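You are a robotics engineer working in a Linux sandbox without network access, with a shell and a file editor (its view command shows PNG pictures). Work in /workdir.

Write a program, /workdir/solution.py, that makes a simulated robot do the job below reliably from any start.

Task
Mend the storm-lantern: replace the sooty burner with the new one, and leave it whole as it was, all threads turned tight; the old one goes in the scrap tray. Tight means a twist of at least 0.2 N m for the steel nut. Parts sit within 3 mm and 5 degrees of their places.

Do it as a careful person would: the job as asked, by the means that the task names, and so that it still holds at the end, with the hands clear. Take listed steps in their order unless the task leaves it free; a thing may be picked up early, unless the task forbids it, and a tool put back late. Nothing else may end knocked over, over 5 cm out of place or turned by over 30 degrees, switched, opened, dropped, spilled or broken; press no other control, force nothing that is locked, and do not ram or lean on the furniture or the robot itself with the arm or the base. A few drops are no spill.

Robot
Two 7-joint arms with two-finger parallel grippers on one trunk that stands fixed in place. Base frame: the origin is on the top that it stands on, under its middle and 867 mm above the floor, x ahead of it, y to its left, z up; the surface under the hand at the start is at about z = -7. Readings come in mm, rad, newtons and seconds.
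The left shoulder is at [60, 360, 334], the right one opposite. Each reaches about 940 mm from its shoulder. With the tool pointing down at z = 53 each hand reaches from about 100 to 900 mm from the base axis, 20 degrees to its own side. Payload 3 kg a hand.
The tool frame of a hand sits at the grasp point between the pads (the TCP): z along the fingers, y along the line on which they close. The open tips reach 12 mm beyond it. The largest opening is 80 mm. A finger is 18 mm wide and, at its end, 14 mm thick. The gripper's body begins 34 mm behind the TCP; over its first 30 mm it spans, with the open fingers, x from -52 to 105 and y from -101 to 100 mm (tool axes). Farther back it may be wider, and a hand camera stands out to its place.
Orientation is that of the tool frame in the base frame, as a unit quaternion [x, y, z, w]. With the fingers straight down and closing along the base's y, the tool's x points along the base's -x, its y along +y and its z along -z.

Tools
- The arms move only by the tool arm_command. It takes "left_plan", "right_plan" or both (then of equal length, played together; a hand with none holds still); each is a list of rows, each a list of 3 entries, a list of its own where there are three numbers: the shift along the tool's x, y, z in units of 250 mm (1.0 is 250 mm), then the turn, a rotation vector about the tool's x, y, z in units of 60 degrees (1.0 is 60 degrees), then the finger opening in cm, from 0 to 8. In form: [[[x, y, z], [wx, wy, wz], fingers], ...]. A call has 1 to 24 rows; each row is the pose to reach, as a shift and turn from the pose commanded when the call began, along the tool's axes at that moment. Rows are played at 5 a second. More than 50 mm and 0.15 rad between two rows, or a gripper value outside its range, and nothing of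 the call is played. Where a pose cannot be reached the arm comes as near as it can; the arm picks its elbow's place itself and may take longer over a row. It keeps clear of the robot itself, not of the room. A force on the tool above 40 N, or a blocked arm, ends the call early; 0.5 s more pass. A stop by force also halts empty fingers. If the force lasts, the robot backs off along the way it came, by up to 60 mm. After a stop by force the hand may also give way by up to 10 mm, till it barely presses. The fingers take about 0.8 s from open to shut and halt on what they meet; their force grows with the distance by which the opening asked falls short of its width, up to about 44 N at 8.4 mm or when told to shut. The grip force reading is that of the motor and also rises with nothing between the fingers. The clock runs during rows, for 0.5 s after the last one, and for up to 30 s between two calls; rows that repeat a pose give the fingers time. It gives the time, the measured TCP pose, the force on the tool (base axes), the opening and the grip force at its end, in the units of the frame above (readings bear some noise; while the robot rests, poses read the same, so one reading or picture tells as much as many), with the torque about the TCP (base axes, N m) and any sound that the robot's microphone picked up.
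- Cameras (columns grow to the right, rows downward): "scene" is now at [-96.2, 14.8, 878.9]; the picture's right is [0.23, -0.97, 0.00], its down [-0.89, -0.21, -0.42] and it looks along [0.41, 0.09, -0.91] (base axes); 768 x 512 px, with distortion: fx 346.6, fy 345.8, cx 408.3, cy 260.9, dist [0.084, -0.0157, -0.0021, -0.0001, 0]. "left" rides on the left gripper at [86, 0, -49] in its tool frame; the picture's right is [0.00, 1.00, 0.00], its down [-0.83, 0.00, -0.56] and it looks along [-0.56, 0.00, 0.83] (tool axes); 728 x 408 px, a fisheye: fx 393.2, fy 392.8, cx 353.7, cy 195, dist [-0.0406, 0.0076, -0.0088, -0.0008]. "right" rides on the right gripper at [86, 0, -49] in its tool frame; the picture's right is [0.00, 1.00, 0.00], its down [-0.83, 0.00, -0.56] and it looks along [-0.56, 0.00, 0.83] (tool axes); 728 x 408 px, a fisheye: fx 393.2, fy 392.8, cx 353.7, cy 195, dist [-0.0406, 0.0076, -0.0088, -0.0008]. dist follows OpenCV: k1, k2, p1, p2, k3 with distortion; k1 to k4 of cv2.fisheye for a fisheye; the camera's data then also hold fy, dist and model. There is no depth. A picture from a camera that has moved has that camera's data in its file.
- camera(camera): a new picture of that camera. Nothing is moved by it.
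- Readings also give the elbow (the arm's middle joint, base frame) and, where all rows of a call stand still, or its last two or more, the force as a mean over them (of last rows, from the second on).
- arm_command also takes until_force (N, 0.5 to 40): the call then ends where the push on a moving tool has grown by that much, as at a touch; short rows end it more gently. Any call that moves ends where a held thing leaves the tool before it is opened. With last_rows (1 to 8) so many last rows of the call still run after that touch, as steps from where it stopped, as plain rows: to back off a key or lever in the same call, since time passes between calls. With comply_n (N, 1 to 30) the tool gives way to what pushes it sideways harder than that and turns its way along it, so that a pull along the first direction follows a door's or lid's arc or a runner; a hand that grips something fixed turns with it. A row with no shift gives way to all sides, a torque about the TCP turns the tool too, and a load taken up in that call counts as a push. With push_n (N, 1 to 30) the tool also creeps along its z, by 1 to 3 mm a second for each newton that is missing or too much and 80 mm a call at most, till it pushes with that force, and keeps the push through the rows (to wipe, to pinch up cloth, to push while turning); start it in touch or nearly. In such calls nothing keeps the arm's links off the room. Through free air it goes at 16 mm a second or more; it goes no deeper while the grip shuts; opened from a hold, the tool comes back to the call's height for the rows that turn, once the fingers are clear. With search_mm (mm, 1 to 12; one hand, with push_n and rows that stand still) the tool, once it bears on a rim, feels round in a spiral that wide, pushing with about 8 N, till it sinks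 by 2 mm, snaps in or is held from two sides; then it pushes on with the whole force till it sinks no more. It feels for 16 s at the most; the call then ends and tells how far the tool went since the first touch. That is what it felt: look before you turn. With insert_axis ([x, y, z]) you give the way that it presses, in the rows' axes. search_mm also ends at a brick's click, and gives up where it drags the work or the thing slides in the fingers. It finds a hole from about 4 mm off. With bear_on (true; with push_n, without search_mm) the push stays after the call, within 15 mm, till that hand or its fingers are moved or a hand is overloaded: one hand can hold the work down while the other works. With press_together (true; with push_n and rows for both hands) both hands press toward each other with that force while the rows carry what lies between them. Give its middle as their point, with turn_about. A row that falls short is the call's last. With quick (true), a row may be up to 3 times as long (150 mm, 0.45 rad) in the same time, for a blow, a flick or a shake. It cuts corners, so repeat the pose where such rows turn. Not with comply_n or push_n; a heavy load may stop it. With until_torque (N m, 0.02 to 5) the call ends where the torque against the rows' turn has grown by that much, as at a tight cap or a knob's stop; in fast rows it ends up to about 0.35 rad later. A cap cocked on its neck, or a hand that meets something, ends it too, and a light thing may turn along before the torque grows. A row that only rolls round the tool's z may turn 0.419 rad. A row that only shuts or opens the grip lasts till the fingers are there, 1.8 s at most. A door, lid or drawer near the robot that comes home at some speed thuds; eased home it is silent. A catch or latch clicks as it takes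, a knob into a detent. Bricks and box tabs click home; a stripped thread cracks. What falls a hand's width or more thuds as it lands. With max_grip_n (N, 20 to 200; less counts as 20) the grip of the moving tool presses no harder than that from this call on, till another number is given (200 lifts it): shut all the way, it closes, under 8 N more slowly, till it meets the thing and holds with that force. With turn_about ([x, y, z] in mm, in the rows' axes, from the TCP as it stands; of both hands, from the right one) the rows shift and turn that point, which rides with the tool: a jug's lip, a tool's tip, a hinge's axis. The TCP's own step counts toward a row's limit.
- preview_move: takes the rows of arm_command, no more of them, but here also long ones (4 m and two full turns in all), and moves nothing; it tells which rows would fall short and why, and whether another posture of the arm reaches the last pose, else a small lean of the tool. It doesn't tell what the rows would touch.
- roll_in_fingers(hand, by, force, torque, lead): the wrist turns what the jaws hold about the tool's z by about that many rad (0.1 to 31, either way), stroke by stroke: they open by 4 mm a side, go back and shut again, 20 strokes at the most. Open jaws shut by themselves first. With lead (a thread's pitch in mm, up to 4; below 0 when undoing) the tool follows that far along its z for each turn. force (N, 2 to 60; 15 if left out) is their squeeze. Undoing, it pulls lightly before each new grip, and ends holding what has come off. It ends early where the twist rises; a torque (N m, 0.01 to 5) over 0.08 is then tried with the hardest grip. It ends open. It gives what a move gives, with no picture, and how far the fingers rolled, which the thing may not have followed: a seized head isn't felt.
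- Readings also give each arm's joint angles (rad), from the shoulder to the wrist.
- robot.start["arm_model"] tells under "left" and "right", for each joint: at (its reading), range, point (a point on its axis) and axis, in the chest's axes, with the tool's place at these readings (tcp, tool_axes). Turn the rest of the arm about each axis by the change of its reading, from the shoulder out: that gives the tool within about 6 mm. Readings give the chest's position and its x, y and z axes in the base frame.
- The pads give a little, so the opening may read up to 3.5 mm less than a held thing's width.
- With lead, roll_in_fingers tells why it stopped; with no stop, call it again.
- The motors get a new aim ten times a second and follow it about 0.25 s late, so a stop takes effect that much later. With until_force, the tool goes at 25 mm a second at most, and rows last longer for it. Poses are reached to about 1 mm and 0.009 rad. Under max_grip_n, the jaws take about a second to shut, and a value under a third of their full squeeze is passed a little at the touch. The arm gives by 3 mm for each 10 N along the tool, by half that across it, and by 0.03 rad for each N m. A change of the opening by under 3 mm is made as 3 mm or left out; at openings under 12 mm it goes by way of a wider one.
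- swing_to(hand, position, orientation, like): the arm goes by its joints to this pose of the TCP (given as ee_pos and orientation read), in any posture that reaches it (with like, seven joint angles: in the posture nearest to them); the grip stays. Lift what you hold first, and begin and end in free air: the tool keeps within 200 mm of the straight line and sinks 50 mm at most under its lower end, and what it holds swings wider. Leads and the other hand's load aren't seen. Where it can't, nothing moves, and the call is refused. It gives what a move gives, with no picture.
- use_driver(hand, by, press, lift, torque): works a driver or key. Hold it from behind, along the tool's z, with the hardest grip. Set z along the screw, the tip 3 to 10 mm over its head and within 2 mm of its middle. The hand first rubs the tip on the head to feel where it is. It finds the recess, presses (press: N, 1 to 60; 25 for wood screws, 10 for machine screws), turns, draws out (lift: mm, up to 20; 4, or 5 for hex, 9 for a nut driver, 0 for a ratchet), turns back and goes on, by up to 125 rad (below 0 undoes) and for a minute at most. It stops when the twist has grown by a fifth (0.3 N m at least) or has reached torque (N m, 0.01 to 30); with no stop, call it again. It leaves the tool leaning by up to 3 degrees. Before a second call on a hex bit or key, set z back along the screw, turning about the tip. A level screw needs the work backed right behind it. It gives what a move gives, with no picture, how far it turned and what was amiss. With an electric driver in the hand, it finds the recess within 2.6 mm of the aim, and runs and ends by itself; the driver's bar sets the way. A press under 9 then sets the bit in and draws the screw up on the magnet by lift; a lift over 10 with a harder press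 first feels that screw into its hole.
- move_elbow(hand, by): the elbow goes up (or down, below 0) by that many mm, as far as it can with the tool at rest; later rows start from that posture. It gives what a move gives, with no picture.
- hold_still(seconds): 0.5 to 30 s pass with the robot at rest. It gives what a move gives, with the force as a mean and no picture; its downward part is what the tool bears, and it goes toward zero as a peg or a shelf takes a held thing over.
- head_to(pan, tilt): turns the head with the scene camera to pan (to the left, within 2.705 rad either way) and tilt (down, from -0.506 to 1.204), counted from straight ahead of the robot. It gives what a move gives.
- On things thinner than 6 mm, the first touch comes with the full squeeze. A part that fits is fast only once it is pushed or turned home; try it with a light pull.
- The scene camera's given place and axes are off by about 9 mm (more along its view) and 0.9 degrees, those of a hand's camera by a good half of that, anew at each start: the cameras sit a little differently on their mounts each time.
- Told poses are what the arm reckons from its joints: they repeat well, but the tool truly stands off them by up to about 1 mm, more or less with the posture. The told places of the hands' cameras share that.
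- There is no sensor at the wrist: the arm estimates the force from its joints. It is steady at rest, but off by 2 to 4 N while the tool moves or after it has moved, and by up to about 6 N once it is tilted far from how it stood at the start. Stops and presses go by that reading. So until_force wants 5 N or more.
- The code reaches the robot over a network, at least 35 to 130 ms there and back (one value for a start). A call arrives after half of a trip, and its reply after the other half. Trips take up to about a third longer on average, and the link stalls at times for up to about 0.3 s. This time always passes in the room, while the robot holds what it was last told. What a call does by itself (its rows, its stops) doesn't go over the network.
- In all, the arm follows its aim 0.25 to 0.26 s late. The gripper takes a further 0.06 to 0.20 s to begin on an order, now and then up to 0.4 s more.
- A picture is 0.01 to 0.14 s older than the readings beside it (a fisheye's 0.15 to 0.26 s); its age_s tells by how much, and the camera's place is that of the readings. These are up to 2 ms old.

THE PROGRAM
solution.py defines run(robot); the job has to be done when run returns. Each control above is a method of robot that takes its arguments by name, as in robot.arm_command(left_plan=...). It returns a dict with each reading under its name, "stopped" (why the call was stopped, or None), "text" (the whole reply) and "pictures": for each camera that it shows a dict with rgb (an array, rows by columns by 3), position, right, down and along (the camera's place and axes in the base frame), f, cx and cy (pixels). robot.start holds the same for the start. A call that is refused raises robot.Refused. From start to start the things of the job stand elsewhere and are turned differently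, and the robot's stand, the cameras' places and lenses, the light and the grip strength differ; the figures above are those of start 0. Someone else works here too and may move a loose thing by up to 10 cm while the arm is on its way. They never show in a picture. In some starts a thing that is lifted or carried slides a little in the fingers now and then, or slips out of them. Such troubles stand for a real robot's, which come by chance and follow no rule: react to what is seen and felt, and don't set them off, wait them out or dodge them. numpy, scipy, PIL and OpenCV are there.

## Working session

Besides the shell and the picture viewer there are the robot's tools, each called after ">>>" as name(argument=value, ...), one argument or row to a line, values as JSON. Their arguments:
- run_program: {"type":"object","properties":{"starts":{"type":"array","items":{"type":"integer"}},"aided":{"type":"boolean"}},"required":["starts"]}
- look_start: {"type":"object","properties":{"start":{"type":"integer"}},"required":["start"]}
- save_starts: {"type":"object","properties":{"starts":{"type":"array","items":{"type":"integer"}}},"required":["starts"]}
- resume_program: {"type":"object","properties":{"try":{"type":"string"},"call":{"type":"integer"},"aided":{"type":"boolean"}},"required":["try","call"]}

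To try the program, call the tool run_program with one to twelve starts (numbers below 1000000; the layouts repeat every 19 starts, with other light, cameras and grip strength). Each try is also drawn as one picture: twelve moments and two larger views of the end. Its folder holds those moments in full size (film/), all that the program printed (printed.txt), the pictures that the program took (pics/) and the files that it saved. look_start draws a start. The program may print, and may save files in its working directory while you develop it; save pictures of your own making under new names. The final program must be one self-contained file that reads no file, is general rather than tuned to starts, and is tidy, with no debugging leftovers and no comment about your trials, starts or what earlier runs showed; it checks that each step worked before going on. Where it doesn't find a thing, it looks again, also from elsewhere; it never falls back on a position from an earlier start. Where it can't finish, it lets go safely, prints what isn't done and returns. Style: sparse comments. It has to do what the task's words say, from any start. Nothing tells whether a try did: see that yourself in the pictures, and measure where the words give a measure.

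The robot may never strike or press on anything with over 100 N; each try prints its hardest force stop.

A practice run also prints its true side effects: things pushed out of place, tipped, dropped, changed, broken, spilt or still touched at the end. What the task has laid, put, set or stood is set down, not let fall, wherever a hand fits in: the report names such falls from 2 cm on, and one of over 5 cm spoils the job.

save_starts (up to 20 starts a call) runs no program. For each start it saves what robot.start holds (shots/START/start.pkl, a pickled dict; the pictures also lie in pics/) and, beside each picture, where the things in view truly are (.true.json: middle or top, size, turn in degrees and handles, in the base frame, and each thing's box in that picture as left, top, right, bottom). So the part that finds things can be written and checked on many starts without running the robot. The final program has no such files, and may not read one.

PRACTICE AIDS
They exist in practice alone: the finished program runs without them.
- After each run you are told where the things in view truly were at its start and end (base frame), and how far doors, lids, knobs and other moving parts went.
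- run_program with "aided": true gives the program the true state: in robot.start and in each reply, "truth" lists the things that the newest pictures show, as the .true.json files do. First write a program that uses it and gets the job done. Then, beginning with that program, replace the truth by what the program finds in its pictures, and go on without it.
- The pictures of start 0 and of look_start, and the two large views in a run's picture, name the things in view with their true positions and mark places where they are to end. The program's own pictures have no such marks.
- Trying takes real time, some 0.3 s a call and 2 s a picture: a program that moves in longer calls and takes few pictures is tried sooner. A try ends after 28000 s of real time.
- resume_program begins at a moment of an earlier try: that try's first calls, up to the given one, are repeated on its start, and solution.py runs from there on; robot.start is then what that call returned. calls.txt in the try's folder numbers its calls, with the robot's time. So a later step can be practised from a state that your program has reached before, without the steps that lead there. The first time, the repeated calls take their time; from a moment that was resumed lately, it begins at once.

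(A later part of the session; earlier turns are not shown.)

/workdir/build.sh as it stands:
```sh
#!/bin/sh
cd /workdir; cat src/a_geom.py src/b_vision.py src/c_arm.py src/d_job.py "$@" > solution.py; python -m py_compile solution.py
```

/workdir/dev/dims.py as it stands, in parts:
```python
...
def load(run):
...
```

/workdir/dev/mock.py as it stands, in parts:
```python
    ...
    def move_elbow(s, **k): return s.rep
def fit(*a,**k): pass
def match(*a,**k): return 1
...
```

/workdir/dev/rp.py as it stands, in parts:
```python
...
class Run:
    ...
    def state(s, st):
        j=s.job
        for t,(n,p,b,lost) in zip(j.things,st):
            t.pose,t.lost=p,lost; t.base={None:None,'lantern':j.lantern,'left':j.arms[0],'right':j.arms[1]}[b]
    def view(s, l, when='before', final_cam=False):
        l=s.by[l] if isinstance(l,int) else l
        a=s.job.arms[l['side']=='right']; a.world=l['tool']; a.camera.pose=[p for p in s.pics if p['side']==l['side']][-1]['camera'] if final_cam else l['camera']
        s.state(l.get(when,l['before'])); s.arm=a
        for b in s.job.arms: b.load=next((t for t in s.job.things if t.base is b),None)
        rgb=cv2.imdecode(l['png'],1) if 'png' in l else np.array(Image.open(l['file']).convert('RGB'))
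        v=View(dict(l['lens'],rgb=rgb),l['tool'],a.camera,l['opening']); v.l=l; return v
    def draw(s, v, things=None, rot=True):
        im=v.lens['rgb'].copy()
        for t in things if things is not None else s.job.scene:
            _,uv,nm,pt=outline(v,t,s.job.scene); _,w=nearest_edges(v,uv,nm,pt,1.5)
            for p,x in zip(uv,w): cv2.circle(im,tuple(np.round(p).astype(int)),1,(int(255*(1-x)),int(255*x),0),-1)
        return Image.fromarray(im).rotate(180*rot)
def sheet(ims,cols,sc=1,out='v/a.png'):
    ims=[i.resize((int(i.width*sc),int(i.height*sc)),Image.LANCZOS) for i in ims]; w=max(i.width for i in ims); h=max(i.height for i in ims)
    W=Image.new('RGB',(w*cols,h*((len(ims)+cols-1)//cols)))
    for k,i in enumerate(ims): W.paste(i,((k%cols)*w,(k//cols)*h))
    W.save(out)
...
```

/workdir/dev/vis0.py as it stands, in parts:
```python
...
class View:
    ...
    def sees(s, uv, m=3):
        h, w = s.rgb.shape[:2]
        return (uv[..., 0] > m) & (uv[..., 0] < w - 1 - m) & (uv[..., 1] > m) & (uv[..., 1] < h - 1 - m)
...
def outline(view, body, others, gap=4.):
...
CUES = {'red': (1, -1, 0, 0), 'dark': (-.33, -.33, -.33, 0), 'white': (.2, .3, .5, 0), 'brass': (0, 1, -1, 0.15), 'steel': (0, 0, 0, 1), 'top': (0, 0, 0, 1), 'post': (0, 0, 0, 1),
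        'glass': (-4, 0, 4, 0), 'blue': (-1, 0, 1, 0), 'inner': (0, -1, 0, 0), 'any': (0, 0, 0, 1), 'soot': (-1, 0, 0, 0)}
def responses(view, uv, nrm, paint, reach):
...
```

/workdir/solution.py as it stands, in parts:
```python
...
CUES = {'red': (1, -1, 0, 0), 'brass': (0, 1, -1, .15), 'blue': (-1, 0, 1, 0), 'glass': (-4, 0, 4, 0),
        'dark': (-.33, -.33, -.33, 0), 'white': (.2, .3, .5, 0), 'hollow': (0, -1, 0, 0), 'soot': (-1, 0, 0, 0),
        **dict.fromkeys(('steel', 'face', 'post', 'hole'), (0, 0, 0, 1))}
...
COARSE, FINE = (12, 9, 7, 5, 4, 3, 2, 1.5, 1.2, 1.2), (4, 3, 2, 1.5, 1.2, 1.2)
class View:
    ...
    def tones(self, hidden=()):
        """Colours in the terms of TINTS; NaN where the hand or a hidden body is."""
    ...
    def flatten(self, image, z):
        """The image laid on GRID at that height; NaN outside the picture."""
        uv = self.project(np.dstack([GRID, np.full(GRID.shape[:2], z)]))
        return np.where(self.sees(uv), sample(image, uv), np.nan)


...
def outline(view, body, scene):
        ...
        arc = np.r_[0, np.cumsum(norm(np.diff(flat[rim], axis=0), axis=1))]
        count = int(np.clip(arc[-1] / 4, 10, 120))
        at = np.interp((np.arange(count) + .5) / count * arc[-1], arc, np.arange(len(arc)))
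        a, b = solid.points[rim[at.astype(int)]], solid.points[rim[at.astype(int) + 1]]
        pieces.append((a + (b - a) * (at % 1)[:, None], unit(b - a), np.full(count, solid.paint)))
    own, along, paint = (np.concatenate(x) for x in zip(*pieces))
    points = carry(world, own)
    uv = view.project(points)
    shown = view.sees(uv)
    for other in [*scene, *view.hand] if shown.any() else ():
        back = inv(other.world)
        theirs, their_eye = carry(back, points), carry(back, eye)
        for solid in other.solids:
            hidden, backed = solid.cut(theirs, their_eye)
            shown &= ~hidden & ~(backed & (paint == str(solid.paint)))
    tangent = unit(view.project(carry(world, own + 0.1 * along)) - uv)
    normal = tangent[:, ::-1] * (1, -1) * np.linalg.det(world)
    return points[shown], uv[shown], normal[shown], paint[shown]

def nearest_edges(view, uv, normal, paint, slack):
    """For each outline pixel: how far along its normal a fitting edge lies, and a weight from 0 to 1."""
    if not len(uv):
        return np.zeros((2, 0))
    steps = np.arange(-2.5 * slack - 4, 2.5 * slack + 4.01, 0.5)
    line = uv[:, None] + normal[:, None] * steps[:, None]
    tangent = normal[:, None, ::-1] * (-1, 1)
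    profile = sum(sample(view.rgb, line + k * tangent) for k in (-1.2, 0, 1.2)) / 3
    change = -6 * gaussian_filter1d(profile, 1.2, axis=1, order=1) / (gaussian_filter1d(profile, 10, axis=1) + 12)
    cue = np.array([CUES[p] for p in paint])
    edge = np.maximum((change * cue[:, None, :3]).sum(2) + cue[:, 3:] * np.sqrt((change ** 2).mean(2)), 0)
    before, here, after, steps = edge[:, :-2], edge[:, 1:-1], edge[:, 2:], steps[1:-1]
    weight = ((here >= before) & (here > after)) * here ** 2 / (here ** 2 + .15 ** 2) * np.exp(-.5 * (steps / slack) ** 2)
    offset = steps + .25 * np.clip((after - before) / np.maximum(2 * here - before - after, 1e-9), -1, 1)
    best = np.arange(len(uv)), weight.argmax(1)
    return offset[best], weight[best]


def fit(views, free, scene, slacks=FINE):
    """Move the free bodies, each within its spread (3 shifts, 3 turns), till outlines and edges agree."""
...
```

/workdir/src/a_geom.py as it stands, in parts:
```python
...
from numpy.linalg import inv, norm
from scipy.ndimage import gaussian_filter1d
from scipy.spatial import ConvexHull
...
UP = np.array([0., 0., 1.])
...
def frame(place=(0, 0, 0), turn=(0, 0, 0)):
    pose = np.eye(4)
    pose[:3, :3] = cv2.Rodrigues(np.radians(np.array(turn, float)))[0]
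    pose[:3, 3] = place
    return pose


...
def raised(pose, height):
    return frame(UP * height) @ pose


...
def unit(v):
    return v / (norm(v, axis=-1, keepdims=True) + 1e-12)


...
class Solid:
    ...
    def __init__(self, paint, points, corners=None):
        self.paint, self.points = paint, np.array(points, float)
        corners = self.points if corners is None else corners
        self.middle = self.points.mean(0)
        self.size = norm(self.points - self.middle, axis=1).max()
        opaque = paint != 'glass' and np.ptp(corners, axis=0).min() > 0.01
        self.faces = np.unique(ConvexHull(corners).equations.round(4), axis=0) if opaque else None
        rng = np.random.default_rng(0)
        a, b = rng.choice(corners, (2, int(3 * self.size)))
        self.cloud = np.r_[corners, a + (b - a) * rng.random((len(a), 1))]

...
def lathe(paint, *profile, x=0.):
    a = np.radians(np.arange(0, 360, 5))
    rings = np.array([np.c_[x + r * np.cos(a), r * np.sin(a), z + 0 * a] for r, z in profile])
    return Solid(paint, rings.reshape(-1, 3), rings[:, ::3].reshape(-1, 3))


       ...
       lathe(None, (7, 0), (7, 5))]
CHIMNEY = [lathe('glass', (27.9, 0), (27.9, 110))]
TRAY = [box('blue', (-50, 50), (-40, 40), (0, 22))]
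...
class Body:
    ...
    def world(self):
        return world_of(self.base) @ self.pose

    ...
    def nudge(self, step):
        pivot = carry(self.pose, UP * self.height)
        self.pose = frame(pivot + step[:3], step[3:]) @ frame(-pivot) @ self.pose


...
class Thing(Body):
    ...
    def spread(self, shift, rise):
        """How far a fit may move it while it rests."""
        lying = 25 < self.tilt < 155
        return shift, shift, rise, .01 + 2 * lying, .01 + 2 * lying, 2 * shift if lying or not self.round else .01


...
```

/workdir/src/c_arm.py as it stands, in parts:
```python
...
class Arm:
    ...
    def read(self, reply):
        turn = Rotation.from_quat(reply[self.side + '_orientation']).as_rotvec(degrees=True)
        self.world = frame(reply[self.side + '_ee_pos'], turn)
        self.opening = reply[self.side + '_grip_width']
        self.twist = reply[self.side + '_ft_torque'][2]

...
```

View /workdir/v/a.png

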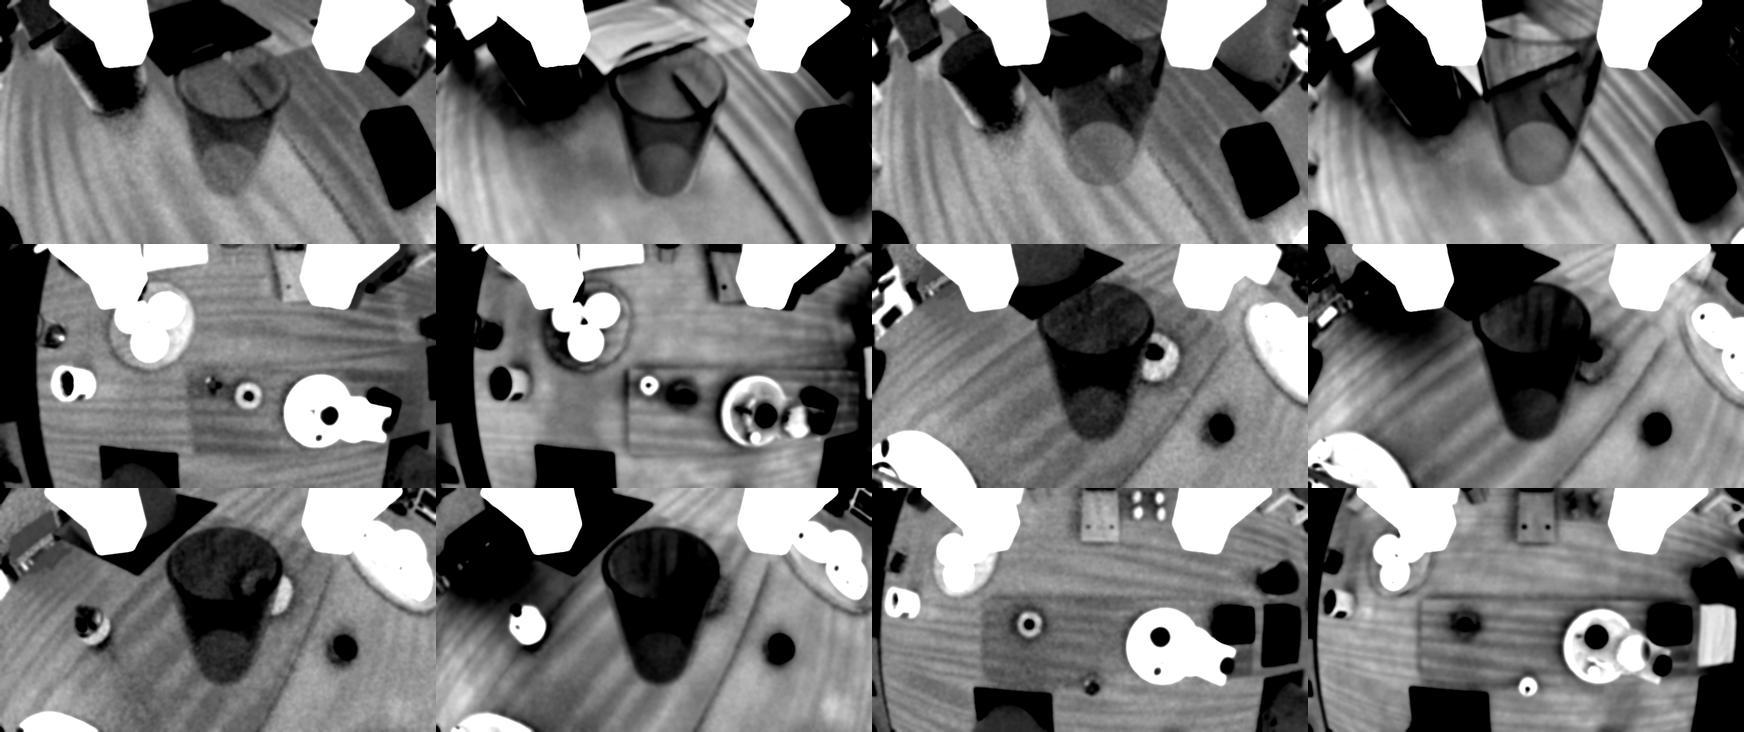

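```bash
cd /workdir; python - <<'E'
import re
s=open('src/a_geom.py').read()
s=s.replace("opaque = paint != 'glass' and","opaque = paint not in ('glass', 'bore') and")
s=s.replace("CHIMNEY = [lathe('glass', (27.9, 0), (27.9, 110))]","CHIMNEY = [lathe('glass', (27.9, 0), (27.9, 110)), lathe('bore', (25.2, 0), (25.2, 110))]")
open('src/a_geom.py','w').write(s)
s=open('src/b_vision.py').read()
s=s.replace("    shown = view.sees(uv)\n","    shown = view.sees(uv) & ((paint != 'bore') | (np.abs(along[:, 2]) > .9))\n")
s=s.replace("'glass': (-4, 0, 4, 0),","'glass': (-3, 0, 1, 0), 'bore': (-3, 0, 1, 0),")
open('src/b_vision.py','w').write(s)
E
cat > dev/t3.py <<'E'
exec(open('dev/rp.py').read())
np.set_printoptions(precision=2, suppress=True, linewidth=200)
cases=[]
for s,ns in ((1,(284,295,300)),(5,(285,296,301,362,373,375,381))):
    r=Run('014_start%d'%s)
    for n in ns: cases.append((r,n))
rng=np.random.default_rng(0)
def test():
    out=[]
    for r,n in cases:
        v=r.view(n,'after'); c=r.job.chimney; t=[x for x in v.l['truth'] if x['name']=='glass chimney'][0]
        c.base=None; c.lost=False; T=frame(np.array(t['centre'])-UP*55); res=[]; null=[]
        for k in range(4):
            c.pose=frame([(3,0,1),(-3,0,1),(0,3,-1),(0,-3,-1)][k])@T; fit([v],{c:c.spread(3,2)},r.job.scene,COARSE); res.append([*(c.pose-T)[:3,3],match([v],c,r.job.scene)])
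            c.pose=frame([(30,0,1),(-30,0,1),(0,30,-1),(0,-30,-1)][k])@T; fit([v],{c:c.spread(3,2)},r.job.scene,COARSE); null.append(match([v],c,r.job.scene))
        res=np.array(res); out.append([norm(res[:,:2],axis=1).max(),res[:,2].mean(),np.ptp(res[:,:3],axis=0).max(),res[:,3].min(),max(null)])
    return np.array(out)
for cue in ((-3,0,1,0),(-3,0,1.5,0),(-2,0,.5,0),(-4,0,2,0),(-4,0,1,0)):
    CUES['glass']=CUES['bore']=cue; print(cue); print(test().T)
CUES['glass']=CUES['bore']=(-3,0,1,0)
for ri in (24.5,25,25.5,26):
    CHIMNEY[1]=lathe('bore',(ri,0),(ri,110)); print(ri,test().mean(0))
E
python dev/t3.py
```

```text
(-3, 0, 1, 0)
[[ 1.37  0.97  1.02  1.1   0.52  0.77  2.39  1.95  2.76  0.33]
 [ 1.13 -0.2   0.77  0.03  0.13 -0.08  0.45  0.33 -0.96  0.45]
 [ 0.13  0.58  0.13  0.24  1.79  0.13  2.87  2.56  4.32  0.19]
 [ 0.56  0.62  0.58  0.5   0.54  0.63  0.44  0.44  0.33  0.51]
 [ 0.17  0.21  0.16  0.29  0.23  0.14  0.18  0.29  0.3   0.26]]
(-3, 0, 1.5, 0)
[[ 1.41  0.99  1.12  1.08  0.54  0.84  2.66  1.83  3.08  0.29]
 [ 1.15 -0.13  0.93  0.06  0.33 -0.04  0.17  0.66 -2.18  0.45]
 [ 0.15  0.82  0.14  0.15  1.81  0.14  3.13  2.48  4.46  0.14]
 [ 0.57  0.55  0.53  0.54  0.5   0.62  0.4   0.42  0.42  0.54]
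 [ 0.16  0.2   0.14  0.27  0.21  0.15  0.16  0.26  0.32  0.26]]
(-2, 0, 0.5, 0)
[[ 1.38  0.97  1.02  1.08  0.43  0.78  2.29  1.87  3.39  0.44]
 [ 1.1  -0.26  0.75 -0.04 -0.01 -0.06  0.63  0.43 -1.95  0.42]
 [ 0.16  0.72  0.15  0.33  1.58  0.16  2.79  2.4   3.75  0.24]
 [ 0.48  0.57  0.51  0.43  0.48  0.52  0.37  0.37  0.26  0.44]
 [ 0.13  0.2   0.15  0.26  0.2   0.14  0.13  0.25  0.26  0.23]]
(-4, 0, 2, 0)
[[ 1.42  0.99  1.11  1.1   0.54  0.83  2.76  1.81  4.12  0.3 ]
 [ 1.16 -0.04  0.94  0.06  0.31 -0.04  0.09  0.7  -0.7   0.47]
 [ 0.16  0.61  0.11  0.14  1.8   0.13  3.23  2.48  5.71  0.14]
 [ 0.62  0.61  0.6   0.59  0.55  0.69  0.47  0.46  0.44  0.59]
 [ 0.2   0.22  0.16  0.3   0.23  0.14  0.2   0.3   0.36  0.29]]
(-4, 0, 1, 0)
[[ 1.36  0.96  3.26  1.1   0.54  0.74  2.39  1.93  4.32  0.4 ]
 [ 1.13 -0.31  0.03  0.   -0.01 -0.09  0.09  0.41 -0.85  0.5 ]
 [ 0.12  1.02  3.31  0.28  1.8   0.12  3.    2.53  4.29  0.21]
 [ 0.6   0.67  0.5   0.52  0.6   0.69  0.44  0.48  0.38  0.53]
 [ 0.23  0.23  0.2   0.33  0.26  0.18  0.25  0.32  0.32  0.33]]
24.5 [1.73 0.64 1.45 0.51 0.23]
25 [1.36 0.22 1.28 0.54 0.23]
25.5 [1.45 0.11 1.43 0.48 0.23]
26 [ 1.83 -0.17  2.31  0.4   0.24]
```

```bash
cd /workdir; cat > dev/t3.py <<'E'
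exec(open('dev/rp.py').read())
np.set_printoptions(precision=2, suppress=True, linewidth=200)
CUES['glass']=CUES['bore']=(-3.5,0,1.5,0)
CHIMNEY[1]=lathe('bore',(25.1,0),(25.1,110))
ims=[]
for s,ns in ((1,(284,295,300)),(5,(285,296,301,362,373,375,381))):
    r=Run('014_start%d'%s)
    for n in ns:
        v=r.view(n,'after'); c=r.job.chimney; t=[x for x in v.l['truth'] if x['name']=='glass chimney'][0]
        c.base=None; c.lost=False; T=frame(np.array(t['centre'])-UP*55); res=[]; t0=time.time()
        for k in range(5):
            c.pose=frame([(3,0,1),(-3,0,1),(0,3,-1),(0,-3,-1),(0,0,0)][k])@T; fit([v],{c:c.spread(3,2)},r.job.scene,FINE); res.append([*(c.pose-T)[:3,3],match([v],c,r.job.scene)])
        res=np.array(res); print(s,n,res[res[:,3].argmax()],res[:,3],'%.2f'%(time.time()-t0))
        c.pose=frame(res[res[:,3].argmax(),:3])@T
        if n in (300,362,373,375): ims.append(r.draw(v,[c]).crop((200,0,540,408)))
sheet(ims,4,1.3)
E
python dev/t3.py
```

```text
1 284 [1.2  0.61 1.16 0.6 ] [0.6  0.47 0.34 0.48 0.6 ] 0.16
1 295 [ 0.99  0.15 -0.02  0.64] [0.3  0.33 0.33 0.44 0.64] 0.15
1 300 [0.83 0.7  0.91 0.61] [0.33 0.42 0.59 0.48 0.61] 0.14
5 285 [ 0.73 -0.89  0.07  0.55] [0.38 0.39 0.55 0.55 0.55] 0.15
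5 296 [ 0.1  -0.27 -0.26  0.56] [0.32 0.26 0.42 0.35 0.56] 0.13
5 301 [ 0.19 -0.77 -0.04  0.67] [0.33 0.5  0.48 0.67 0.67] 0.14
5 362 [ 0.62 -0.86  0.18  0.57] [0.3  0.46 0.46 0.51 0.57] 0.14
5 373 [ 0.97 -0.62  0.59  0.54] [0.28 0.39 0.45 0.42 0.54] 0.16
5 375 [ 0.42 -0.8   0.38  0.49] [0.35 0.34 0.36 0.45 0.49] 0.16
5 381 [ 0.02 -0.41  0.52  0.56] [0.4  0.39 0.55 0.56 0.56] 0.15
```

```bash
cd /workdir; cat > dev/t3.py <<'E'
exec(open('dev/rp.py').read())
np.set_printoptions(precision=2, suppress=True, linewidth=200)
CUES['glass']=CUES['bore']=(-3.5,0,1.5,0)
CHIMNEY[1]=lathe('bore',(25.1,0),(25.1,110))
src=open('src/b_vision.py').read(); src=src[src.index('def nearest_edges'):src.index('def fit(')]
exec(src.replace("-6 * gaussian_filter1d(profile, 1.2,","-5 * (blur := max(1.2, slack * K * (paint[0] in ('glass', 'bore')))) * gaussian_filter1d(profile, blur,"))
cases=[]
for s,ns in ((1,(284,295,300)),(5,(285,296,301,362,373,375,381))):
    r=Run('014_start%d'%s)
    for n in ns: cases.append((r,n))
for K,H in ((0,0),(.5,0),(1,0),(0,16),(.5,8),(.5,16)):
    rng=np.random.default_rng(0); out=[]
    for r,n in cases:
        v=r.view(n,'after'); c=r.job.chimney; t=[x for x in v.l['truth'] if x['name']=='glass chimney'][0]; sc=r.job.scene
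        c.base=None; c.lost=False; T=frame(np.array(t['centre'])-UP*55); res=[]; sc=r.job.scene
        c.pose=T; fit([v],{c:c.spread(3,2)},sc,FINE[2:]); T=c.pose
        for k in range(8):
            c.pose=frame(rng.normal(size=3)*(2.5,2.5,1))@T; fit([v],{c:c.spread(3,2)},sc,COARSE); best=match([v],c,sc),c.pose
            for h in range(H):
                c.pose=best[1]; c.nudge(rng.normal(size=6)*c.spread(3,2)*.6); fit([v],{c:c.spread(3,2)},sc,FINE); best=max(best,(match([v],c,sc),c.pose),key=lambda x:x[0])
            res.append(norm((best[1]-T)[:3,3]))
        out.append((np.array(res)>.8).sum())
    print(K,H,out)
E
python dev/t3.py | sed 's/np.int64//g'
```

```text
0 0 [(0), (0), (0), (0), (4), (0), (1), (8), (8), (1)]
0.5 0 [(0), (1), (1), (0), (3), (1), (3), (8), (8), (2)]
1 0 [(0), (0), (0), (0), (5), (0), (6), (8), (8), (2)]
0 16 [(0), (0), (0), (0), (2), (0), (0), (8), (8), (0)]
0.5 8 [(0), (0), (0), (0), (5), (0), (1), (8), (8), (0)]
0.5 16 [(0), (0), (0), (0), (4), (0), (0), (8), (8), (0)]
```

View /workdir/v/a.png

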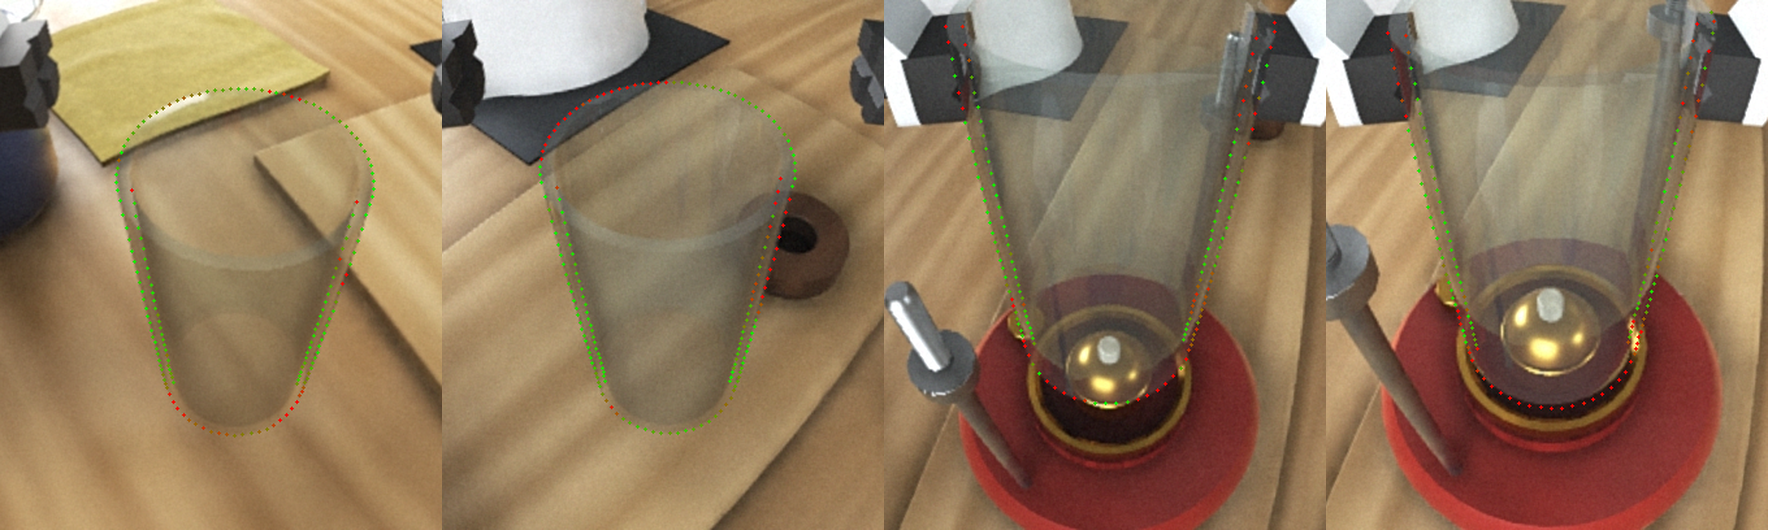

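```bash
cd /workdir; python - <<'E'
s=open('src/a_geom.py').read()
s=s.replace("lathe('bore', (25.2, 0), (25.2, 110))]","lathe('bore', (25.1, 0), (25.1, 110)), lathe('rim', (27.9, 110))]")
open('src/a_geom.py','w').write(s)
s=open('src/b_vision.py').read()
s=s.replace("'glass': (-3, 0, 1, 0), 'bore': (-3, 0, 1, 0),","'rim': (-3, 0, 4, 0),")
a=s.index("    change = -6 *"); b=s.index("    before, here, after")
s=s[:a]+'''    behind = gaussian_filter1d(profile, 10, axis=1) + 12
    change = -6 * gaussian_filter1d(profile, 1.2, axis=1, order=1) / behind
    cue = np.array([CUES.get(p, (0, 0, 0, 0)) for p in paint])
    edge = (change * cue[:, None, :3]).sum(2) + cue[:, 3:] * np.sqrt((change ** 2).mean(2))
    if 'glass' in paint:  # glass only draws the colour behind it a little toward grey
        edge += 3.3 * (change * unit((107, 112, 117) / behind - 1)).sum(2) * ~cue.any(1)[:, None]
        edge /= 1 + (maximum_filter1d(norm(change * behind, axis=2), 9) / 65) ** 6
    edge = np.maximum(edge, 0)
'''+s[b:]
open('src/b_vision.py','w').write(s)
s=open('src/a_geom.py').read()
s=s.replace("import gaussian_filter1d","import gaussian_filter1d, maximum_filter1d")
open('src/a_geom.py','w').write(s)
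E
cat > dev/t3.py <<'E'
exec(open('dev/rp.py').read())
np.set_printoptions(precision=2, suppress=True, linewidth=200)
cases=[]
for s,ns in ((1,(284,295,300)),(5,(285,296,301,362,373,375,381))):
    r=Run('014_start%d'%s)
    for n in ns: cases.append((r,n))
for H in (0,10):
    rng=np.random.default_rng(0); out=[]
    for r,n in cases:
        v=r.view(n,'after'); c=r.job.chimney; t=[x for x in v.l['truth'] if x['name']=='glass chimney'][0]; sc=r.job.scene
        c.base=None; c.lost=False; T0=T=frame(np.array(t['centre'])-UP*55); res=[]; sc=r.job.scene
        c.pose=T; fit([v],{c:c.spread(3,2)},sc,FINE[2:]); T=c.pose; s0=match([v],c,sc)
        for k in range(11):
            c.pose=frame(rng.normal(size=3)*(2.5,2.5,1) if k<8 else unit(rng.normal(size=3)*(1,1,0))*35)@T; fit([v],{c:c.spread(3,2)},sc,COARSE); best=match([v],c,sc),c.pose
            for h in range(H):
                c.pose=best[1]; c.nudge(rng.normal(size=6)*c.spread(3,2)*.6); fit([v],{c:c.spread(3,2)},sc,FINE); best=max(best,(match([v],c,sc),c.pose),key=lambda x:x[0])
            res.append(norm((best[1]-T)[:3,3]) if k<8 else best[0])
        out.append([(np.array(res[:8])>.8).sum(),max(res[:8]),s0,max(res[8:]),*(T-T0)[:3,3]])
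    print(H); print(np.array(out).T)
E
python dev/t3.py
```

```text
0
[[ 0.    7.    1.    0.    2.    0.    1.    8.    8.    1.  ]
 [ 0.13  3.54  3.54  0.36  4.3   0.05  4.38  7.18  7.65  7.64]
 [ 0.56  0.33  0.46  0.59  0.49  0.67  0.61  0.4   0.39  0.59]
 [ 0.25  0.24  0.15  0.26  0.19  0.19  0.18  0.22  0.35  0.23]
 [ 0.49  0.48  0.96  0.32 -0.02 -0.02  0.37  0.22  0.29 -0.23]
 [ 0.23  0.2   0.8  -0.1  -0.11 -0.62 -0.84 -0.25 -0.3   0.26]
 [ 0.68  0.09  1.02 -0.31 -0.53 -0.11  0.21 -0.24  0.2   0.17]]
10
[[ 0.    6.    0.    0.    1.    0.    0.    5.    6.    1.  ]
 [ 0.22  4.96  0.13  0.09  0.86  0.05  0.09  8.14  4.98  6.71]
 [ 0.56  0.33  0.46  0.59  0.49  0.67  0.61  0.4   0.39  0.59]
 [ 0.27  0.19  0.2   0.33  0.27  0.22  0.18  0.35  0.27  0.27]
 [ 0.49  0.48  0.96  0.32 -0.02 -0.02  0.37  0.22  0.29 -0.23]
 [ 0.23  0.2   0.8  -0.1  -0.11 -0.62 -0.84 -0.25 -0.3   0.26]
 [ 0.68  0.09  1.02 -0.31 -0.53 -0.11  0.21 -0.24  0.2   0.17]]
```

```bash
cd /workdir; sed -i 's/3.3 \* (change \* unit((107, 112, 117)/3 * (change * unit((82, 82, 77)/' src/b_vision.py; python dev/t3.py
```

```text
0
[[ 0.    5.    0.    0.    3.    0.    1.    8.    8.    2.  ]
 [ 0.16  4.97  0.13  0.49  4.92  0.05  5.18  9.04  6.89  6.64]
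 [ 0.59  0.55  0.61  0.59  0.6   0.7   0.67  0.45  0.43  0.59]
 [ 0.29  0.24  0.18  0.23  0.21  0.25  0.24  0.21  0.38  0.23]
 [ 0.68  0.99  0.79  0.48  0.07  0.08  0.48  0.21  0.3  -0.18]
 [ 0.27  0.26  0.64 -0.23 -0.21 -0.65 -0.81  0.41 -0.35  0.25]
 [ 0.84  0.31  0.76 -0.18 -0.44 -0.04  0.29 -0.69  0.24  0.16]]
10
[[ 0.    1.    0.    0.    2.    0.    0.    8.    8.    1.  ]
 [ 0.16  7.04  0.13  0.13  5.21  0.08  0.07  6.68  7.44  6.26]
 [ 0.59  0.55  0.61  0.59  0.6   0.7   0.67  0.45  0.43  0.59]
 [ 0.29  0.23  0.23  0.33  0.32  0.25  0.3   0.4   0.29  0.29]
 [ 0.68  0.99  0.79  0.48  0.07  0.08  0.48  0.21  0.3  -0.18]
 [ 0.27  0.26  0.64 -0.23 -0.21 -0.65 -0.81  0.41 -0.35  0.25]
 [ 0.84  0.31  0.76 -0.18 -0.44 -0.04  0.29 -0.69  0.24  0.16]]
```

```bash
cd /workdir; cat > dev/t5.py <<'E'
exec(open('dev/rp.py').read())
np.set_printoptions(precision=2, suppress=True, linewidth=200)
ims=[]
for s,ns in ((1,(295,)),(5,(296,373,375))):
    r=Run('014_start%d'%s)
    for n in ns:
        v=r.view(n,'after'); c=r.job.chimney; t=[x for x in v.l['truth'] if x['name']=='glass chimney'][0]; sc=r.job.scene
        c.base=None; c.lost=False; T=frame(np.array(t['centre'])-UP*55); sc=r.job.scene
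        c.pose=T; fit([v],{c:c.spread(3,2)},sc,FINE[2:]); T=c.pose
        for p in ('glass','rim'):
            o=[]
            for dz in np.arange(-8,8.1,1):
                c.pose=raised(T,dz); _,uv,nm,pt=outline(v,c,sc); w=nearest_edges(v,uv,nm,pt,1.5)[1]; o.append(w[pt==p].sum())
            print(s,n,p,(pt==p).sum(),np.array(o,int))
        c.pose=T; ims.append(r.draw(v,[c]).crop((200,0,540,408)))
sheet(ims,4,1.3)
E
python dev/t5.py
```

```text
1 295 glass 83 [40 41 42 42 43 45 48 52 52 46 45 41 39 37 40 44 42]
1 295 rim 57 [19 15 11  9 14 11 10 10 24  9  5  5  8  7 11 13  9]
5 296 glass 83 [51 53 52 50 51 56 59 62 63 61 60 56 53 51 52 50 54]
5 296 rim 55 [17 16 17 16 18 19 16 17 31 15  6  9  7  9  6  7  6]
5 373 glass 83 [39 39 44 47 45 47 46 46 42 41 39 38 40 38 38 35 34]
5 373 rim 54 [13 14 15 16 12 12 12 13 24 11  9 12 10  7  5  5  6]
5 375 glass 83 [47 49 48 47 47 44 44 43 44 45 47 43 39 38 38 38 35]
5 375 rim 48 [11 15 12 12 13 16 15 12 11  9  9  9  8  5  6  6  4]
```

```bash
cd /workdir; cat > dev/t4.py <<'E'
exec(open('dev/rp.py').read())
from scipy.ndimage import median_filter
import warnings; warnings.simplefilter('ignore')
ims=[]
for s in (1,5,11):
    r=Run('014_start%d'%s); V=[r.view(l,final_cam=True) for l in r.pics[:4]]; j=r.job
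    r.state(next(l for l in r.pics if 'after' in l)['after']); z=j.lantern.world[2,3]-9
    T=[v.tones(j.scene) for v in V]
    for mix in ((1,-.3,.09),(1,-.4,0),):
        L=np.array([v.flatten(cv2.blur((t@mix).astype(np.float32),(1,1)),z) for v,t in zip(V,T)])
        M=np.nan_to_num(np.nanmedian(L,0)); M=median_filter(M,7)
        im=np.dstack([np.clip(128+M*1500,0,255)]*3); im[M>.035,1:]*=.6
        ims.append(Image.fromarray(im[::-1,::-1].astype(np.uint8)))
sheet(ims,2,2)
print([ (j['range']) for j in pickle.load(open('shots/1/start.pkl','rb'))['arm_model']['left']['joints']])
E
python dev/t4.py
```

```text
Traceback (most recent call last):
  File "/workdir/dev/t4.py", line 15, in <module>
    print([ (j['range']) for j in pickle.load(open('shots/1/start.pkl','rb'))['arm_model']['left']['joints']])
                                  ~~~~~~~~~~~~~~~~~~~~~~~~~~~~~~~~~~~~~~~~~~~~~~~~~~~~~~~~~~~~~~~~^^^^^^^^^^
KeyError: 'joints'
```

View /workdir/v/a.png

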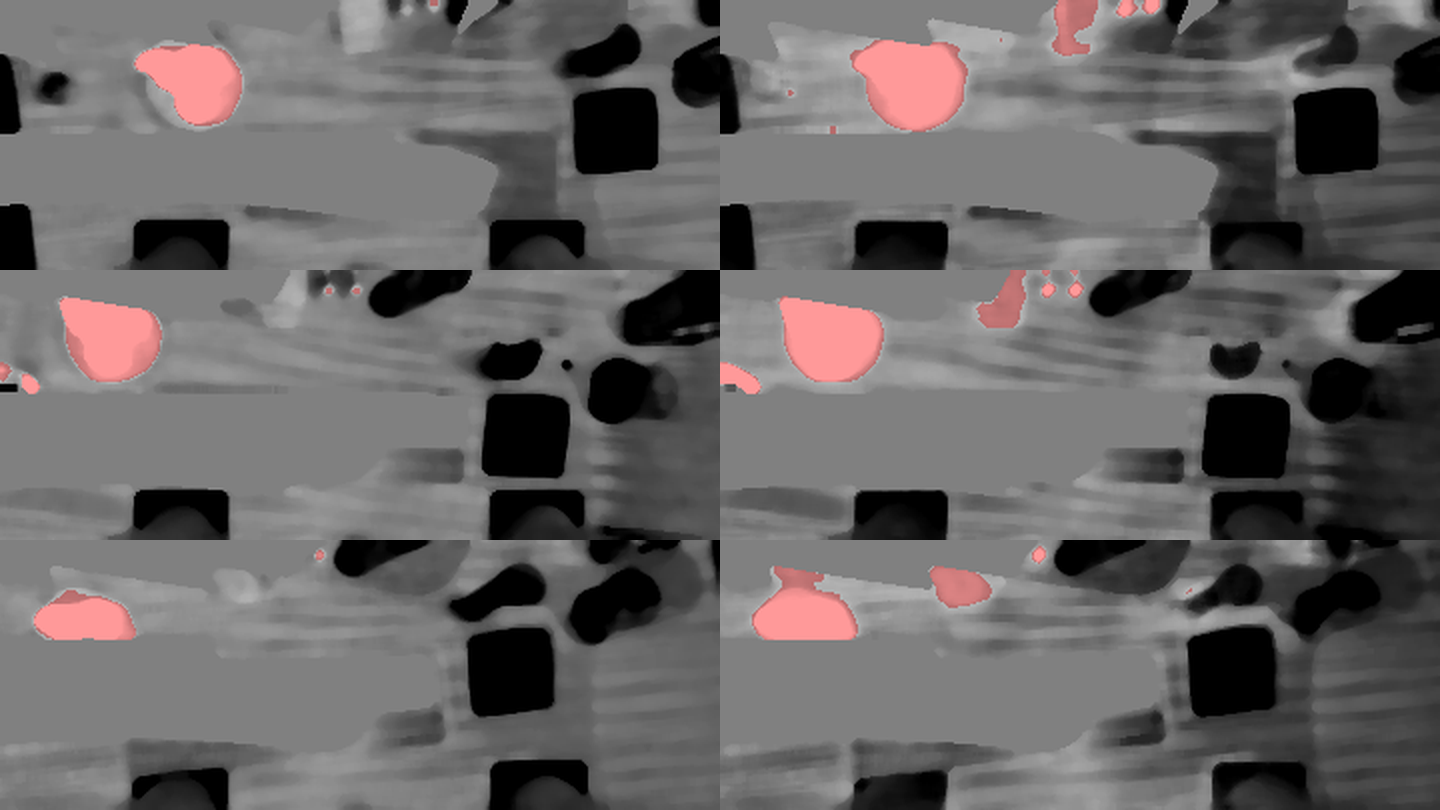

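```bash
cd /workdir; python -c "
import pickle
m=pickle.load(open('shots/1/start.pkl','rb'))['arm_model']['left']; print(str(m)[:900])"; grep -n -A14 'def fk' dev/e7.py
```

```text
{'at': [0.35273, -0.04014, 0.06981, 1.8113, 0.00314, 1.37008, 0.42394], 'range': [[-2.86234, 2.86234], [-1.72788, 1.72788], [-2.86234, 2.86234], [0.10472, 3.03687], [-2.86234, 2.86234], [-0.57596, 3.12414], [-3.64774, 2.07694]], 'point': [[60.0, 360.0, 0.0], [60.0, 360.0, 0.0], [48.1, 364.4, 315.8], [123.3, 330.6, 319.1], [481.5, 169.5, 323.5], [481.5, 169.5, 323.5], [561.8, 133.5, 216.5]], 'axis': [[0.0, 0.0, -1.0], [0.3454, 0.9384, 0.0], [0.0377, -0.0139, -0.9992], [0.4101, 0.9121, 0.0028], [-0.894, 0.4013, 0.1991], [0.4095, 0.9123, -0.0002], [-0.0002, 0.0003, 1.0]], 'slides': [False, False, False, False, False, False, False], 'tcp': [561.8, 133.4, 116.5], 'tool_axes': [[-1.0, -0.0021, -0.0002], [-0.0021, 1.0, -0.0003], [0.0002, -0.0003, -1.0]]}
4:def fk(robot, side, q):
5-    m = robot.start['arm_model'][side]; T = np.eye(4)
6-    for a, a0, p, ax in zip(q, m['at'], m['point'], m['axis']):
7-        T = T @ frame(p, np.degrees(a - a0) * np.array(ax)) @ frame(-np.array(p))
8-    E = frame(m['tcp']); E[:3, :3] = np.array(m['tool_axes']).T
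9-    return frame(robot.start['chest position']) @ T @ E
10-def run(robot):
11-    job = Repair(robot); L, R = job.arms
12-    job.travel(R, hand_pose((330, 100, 350), 110))
13-    seen = set()
14-    def why(*goals):
15-        t = robot.preview_move(**R.plan(R.path(R.aim, *goals, step=180, turn=45)))['text']
16-        if 'fall short' not in t: return 'ok'
17-        m = re.search(r': ([^:;]*); short by ([\d.]+) mm', t)
18-        if m[1] not in seen: seen.add(m[1]); print(t[:400])
```

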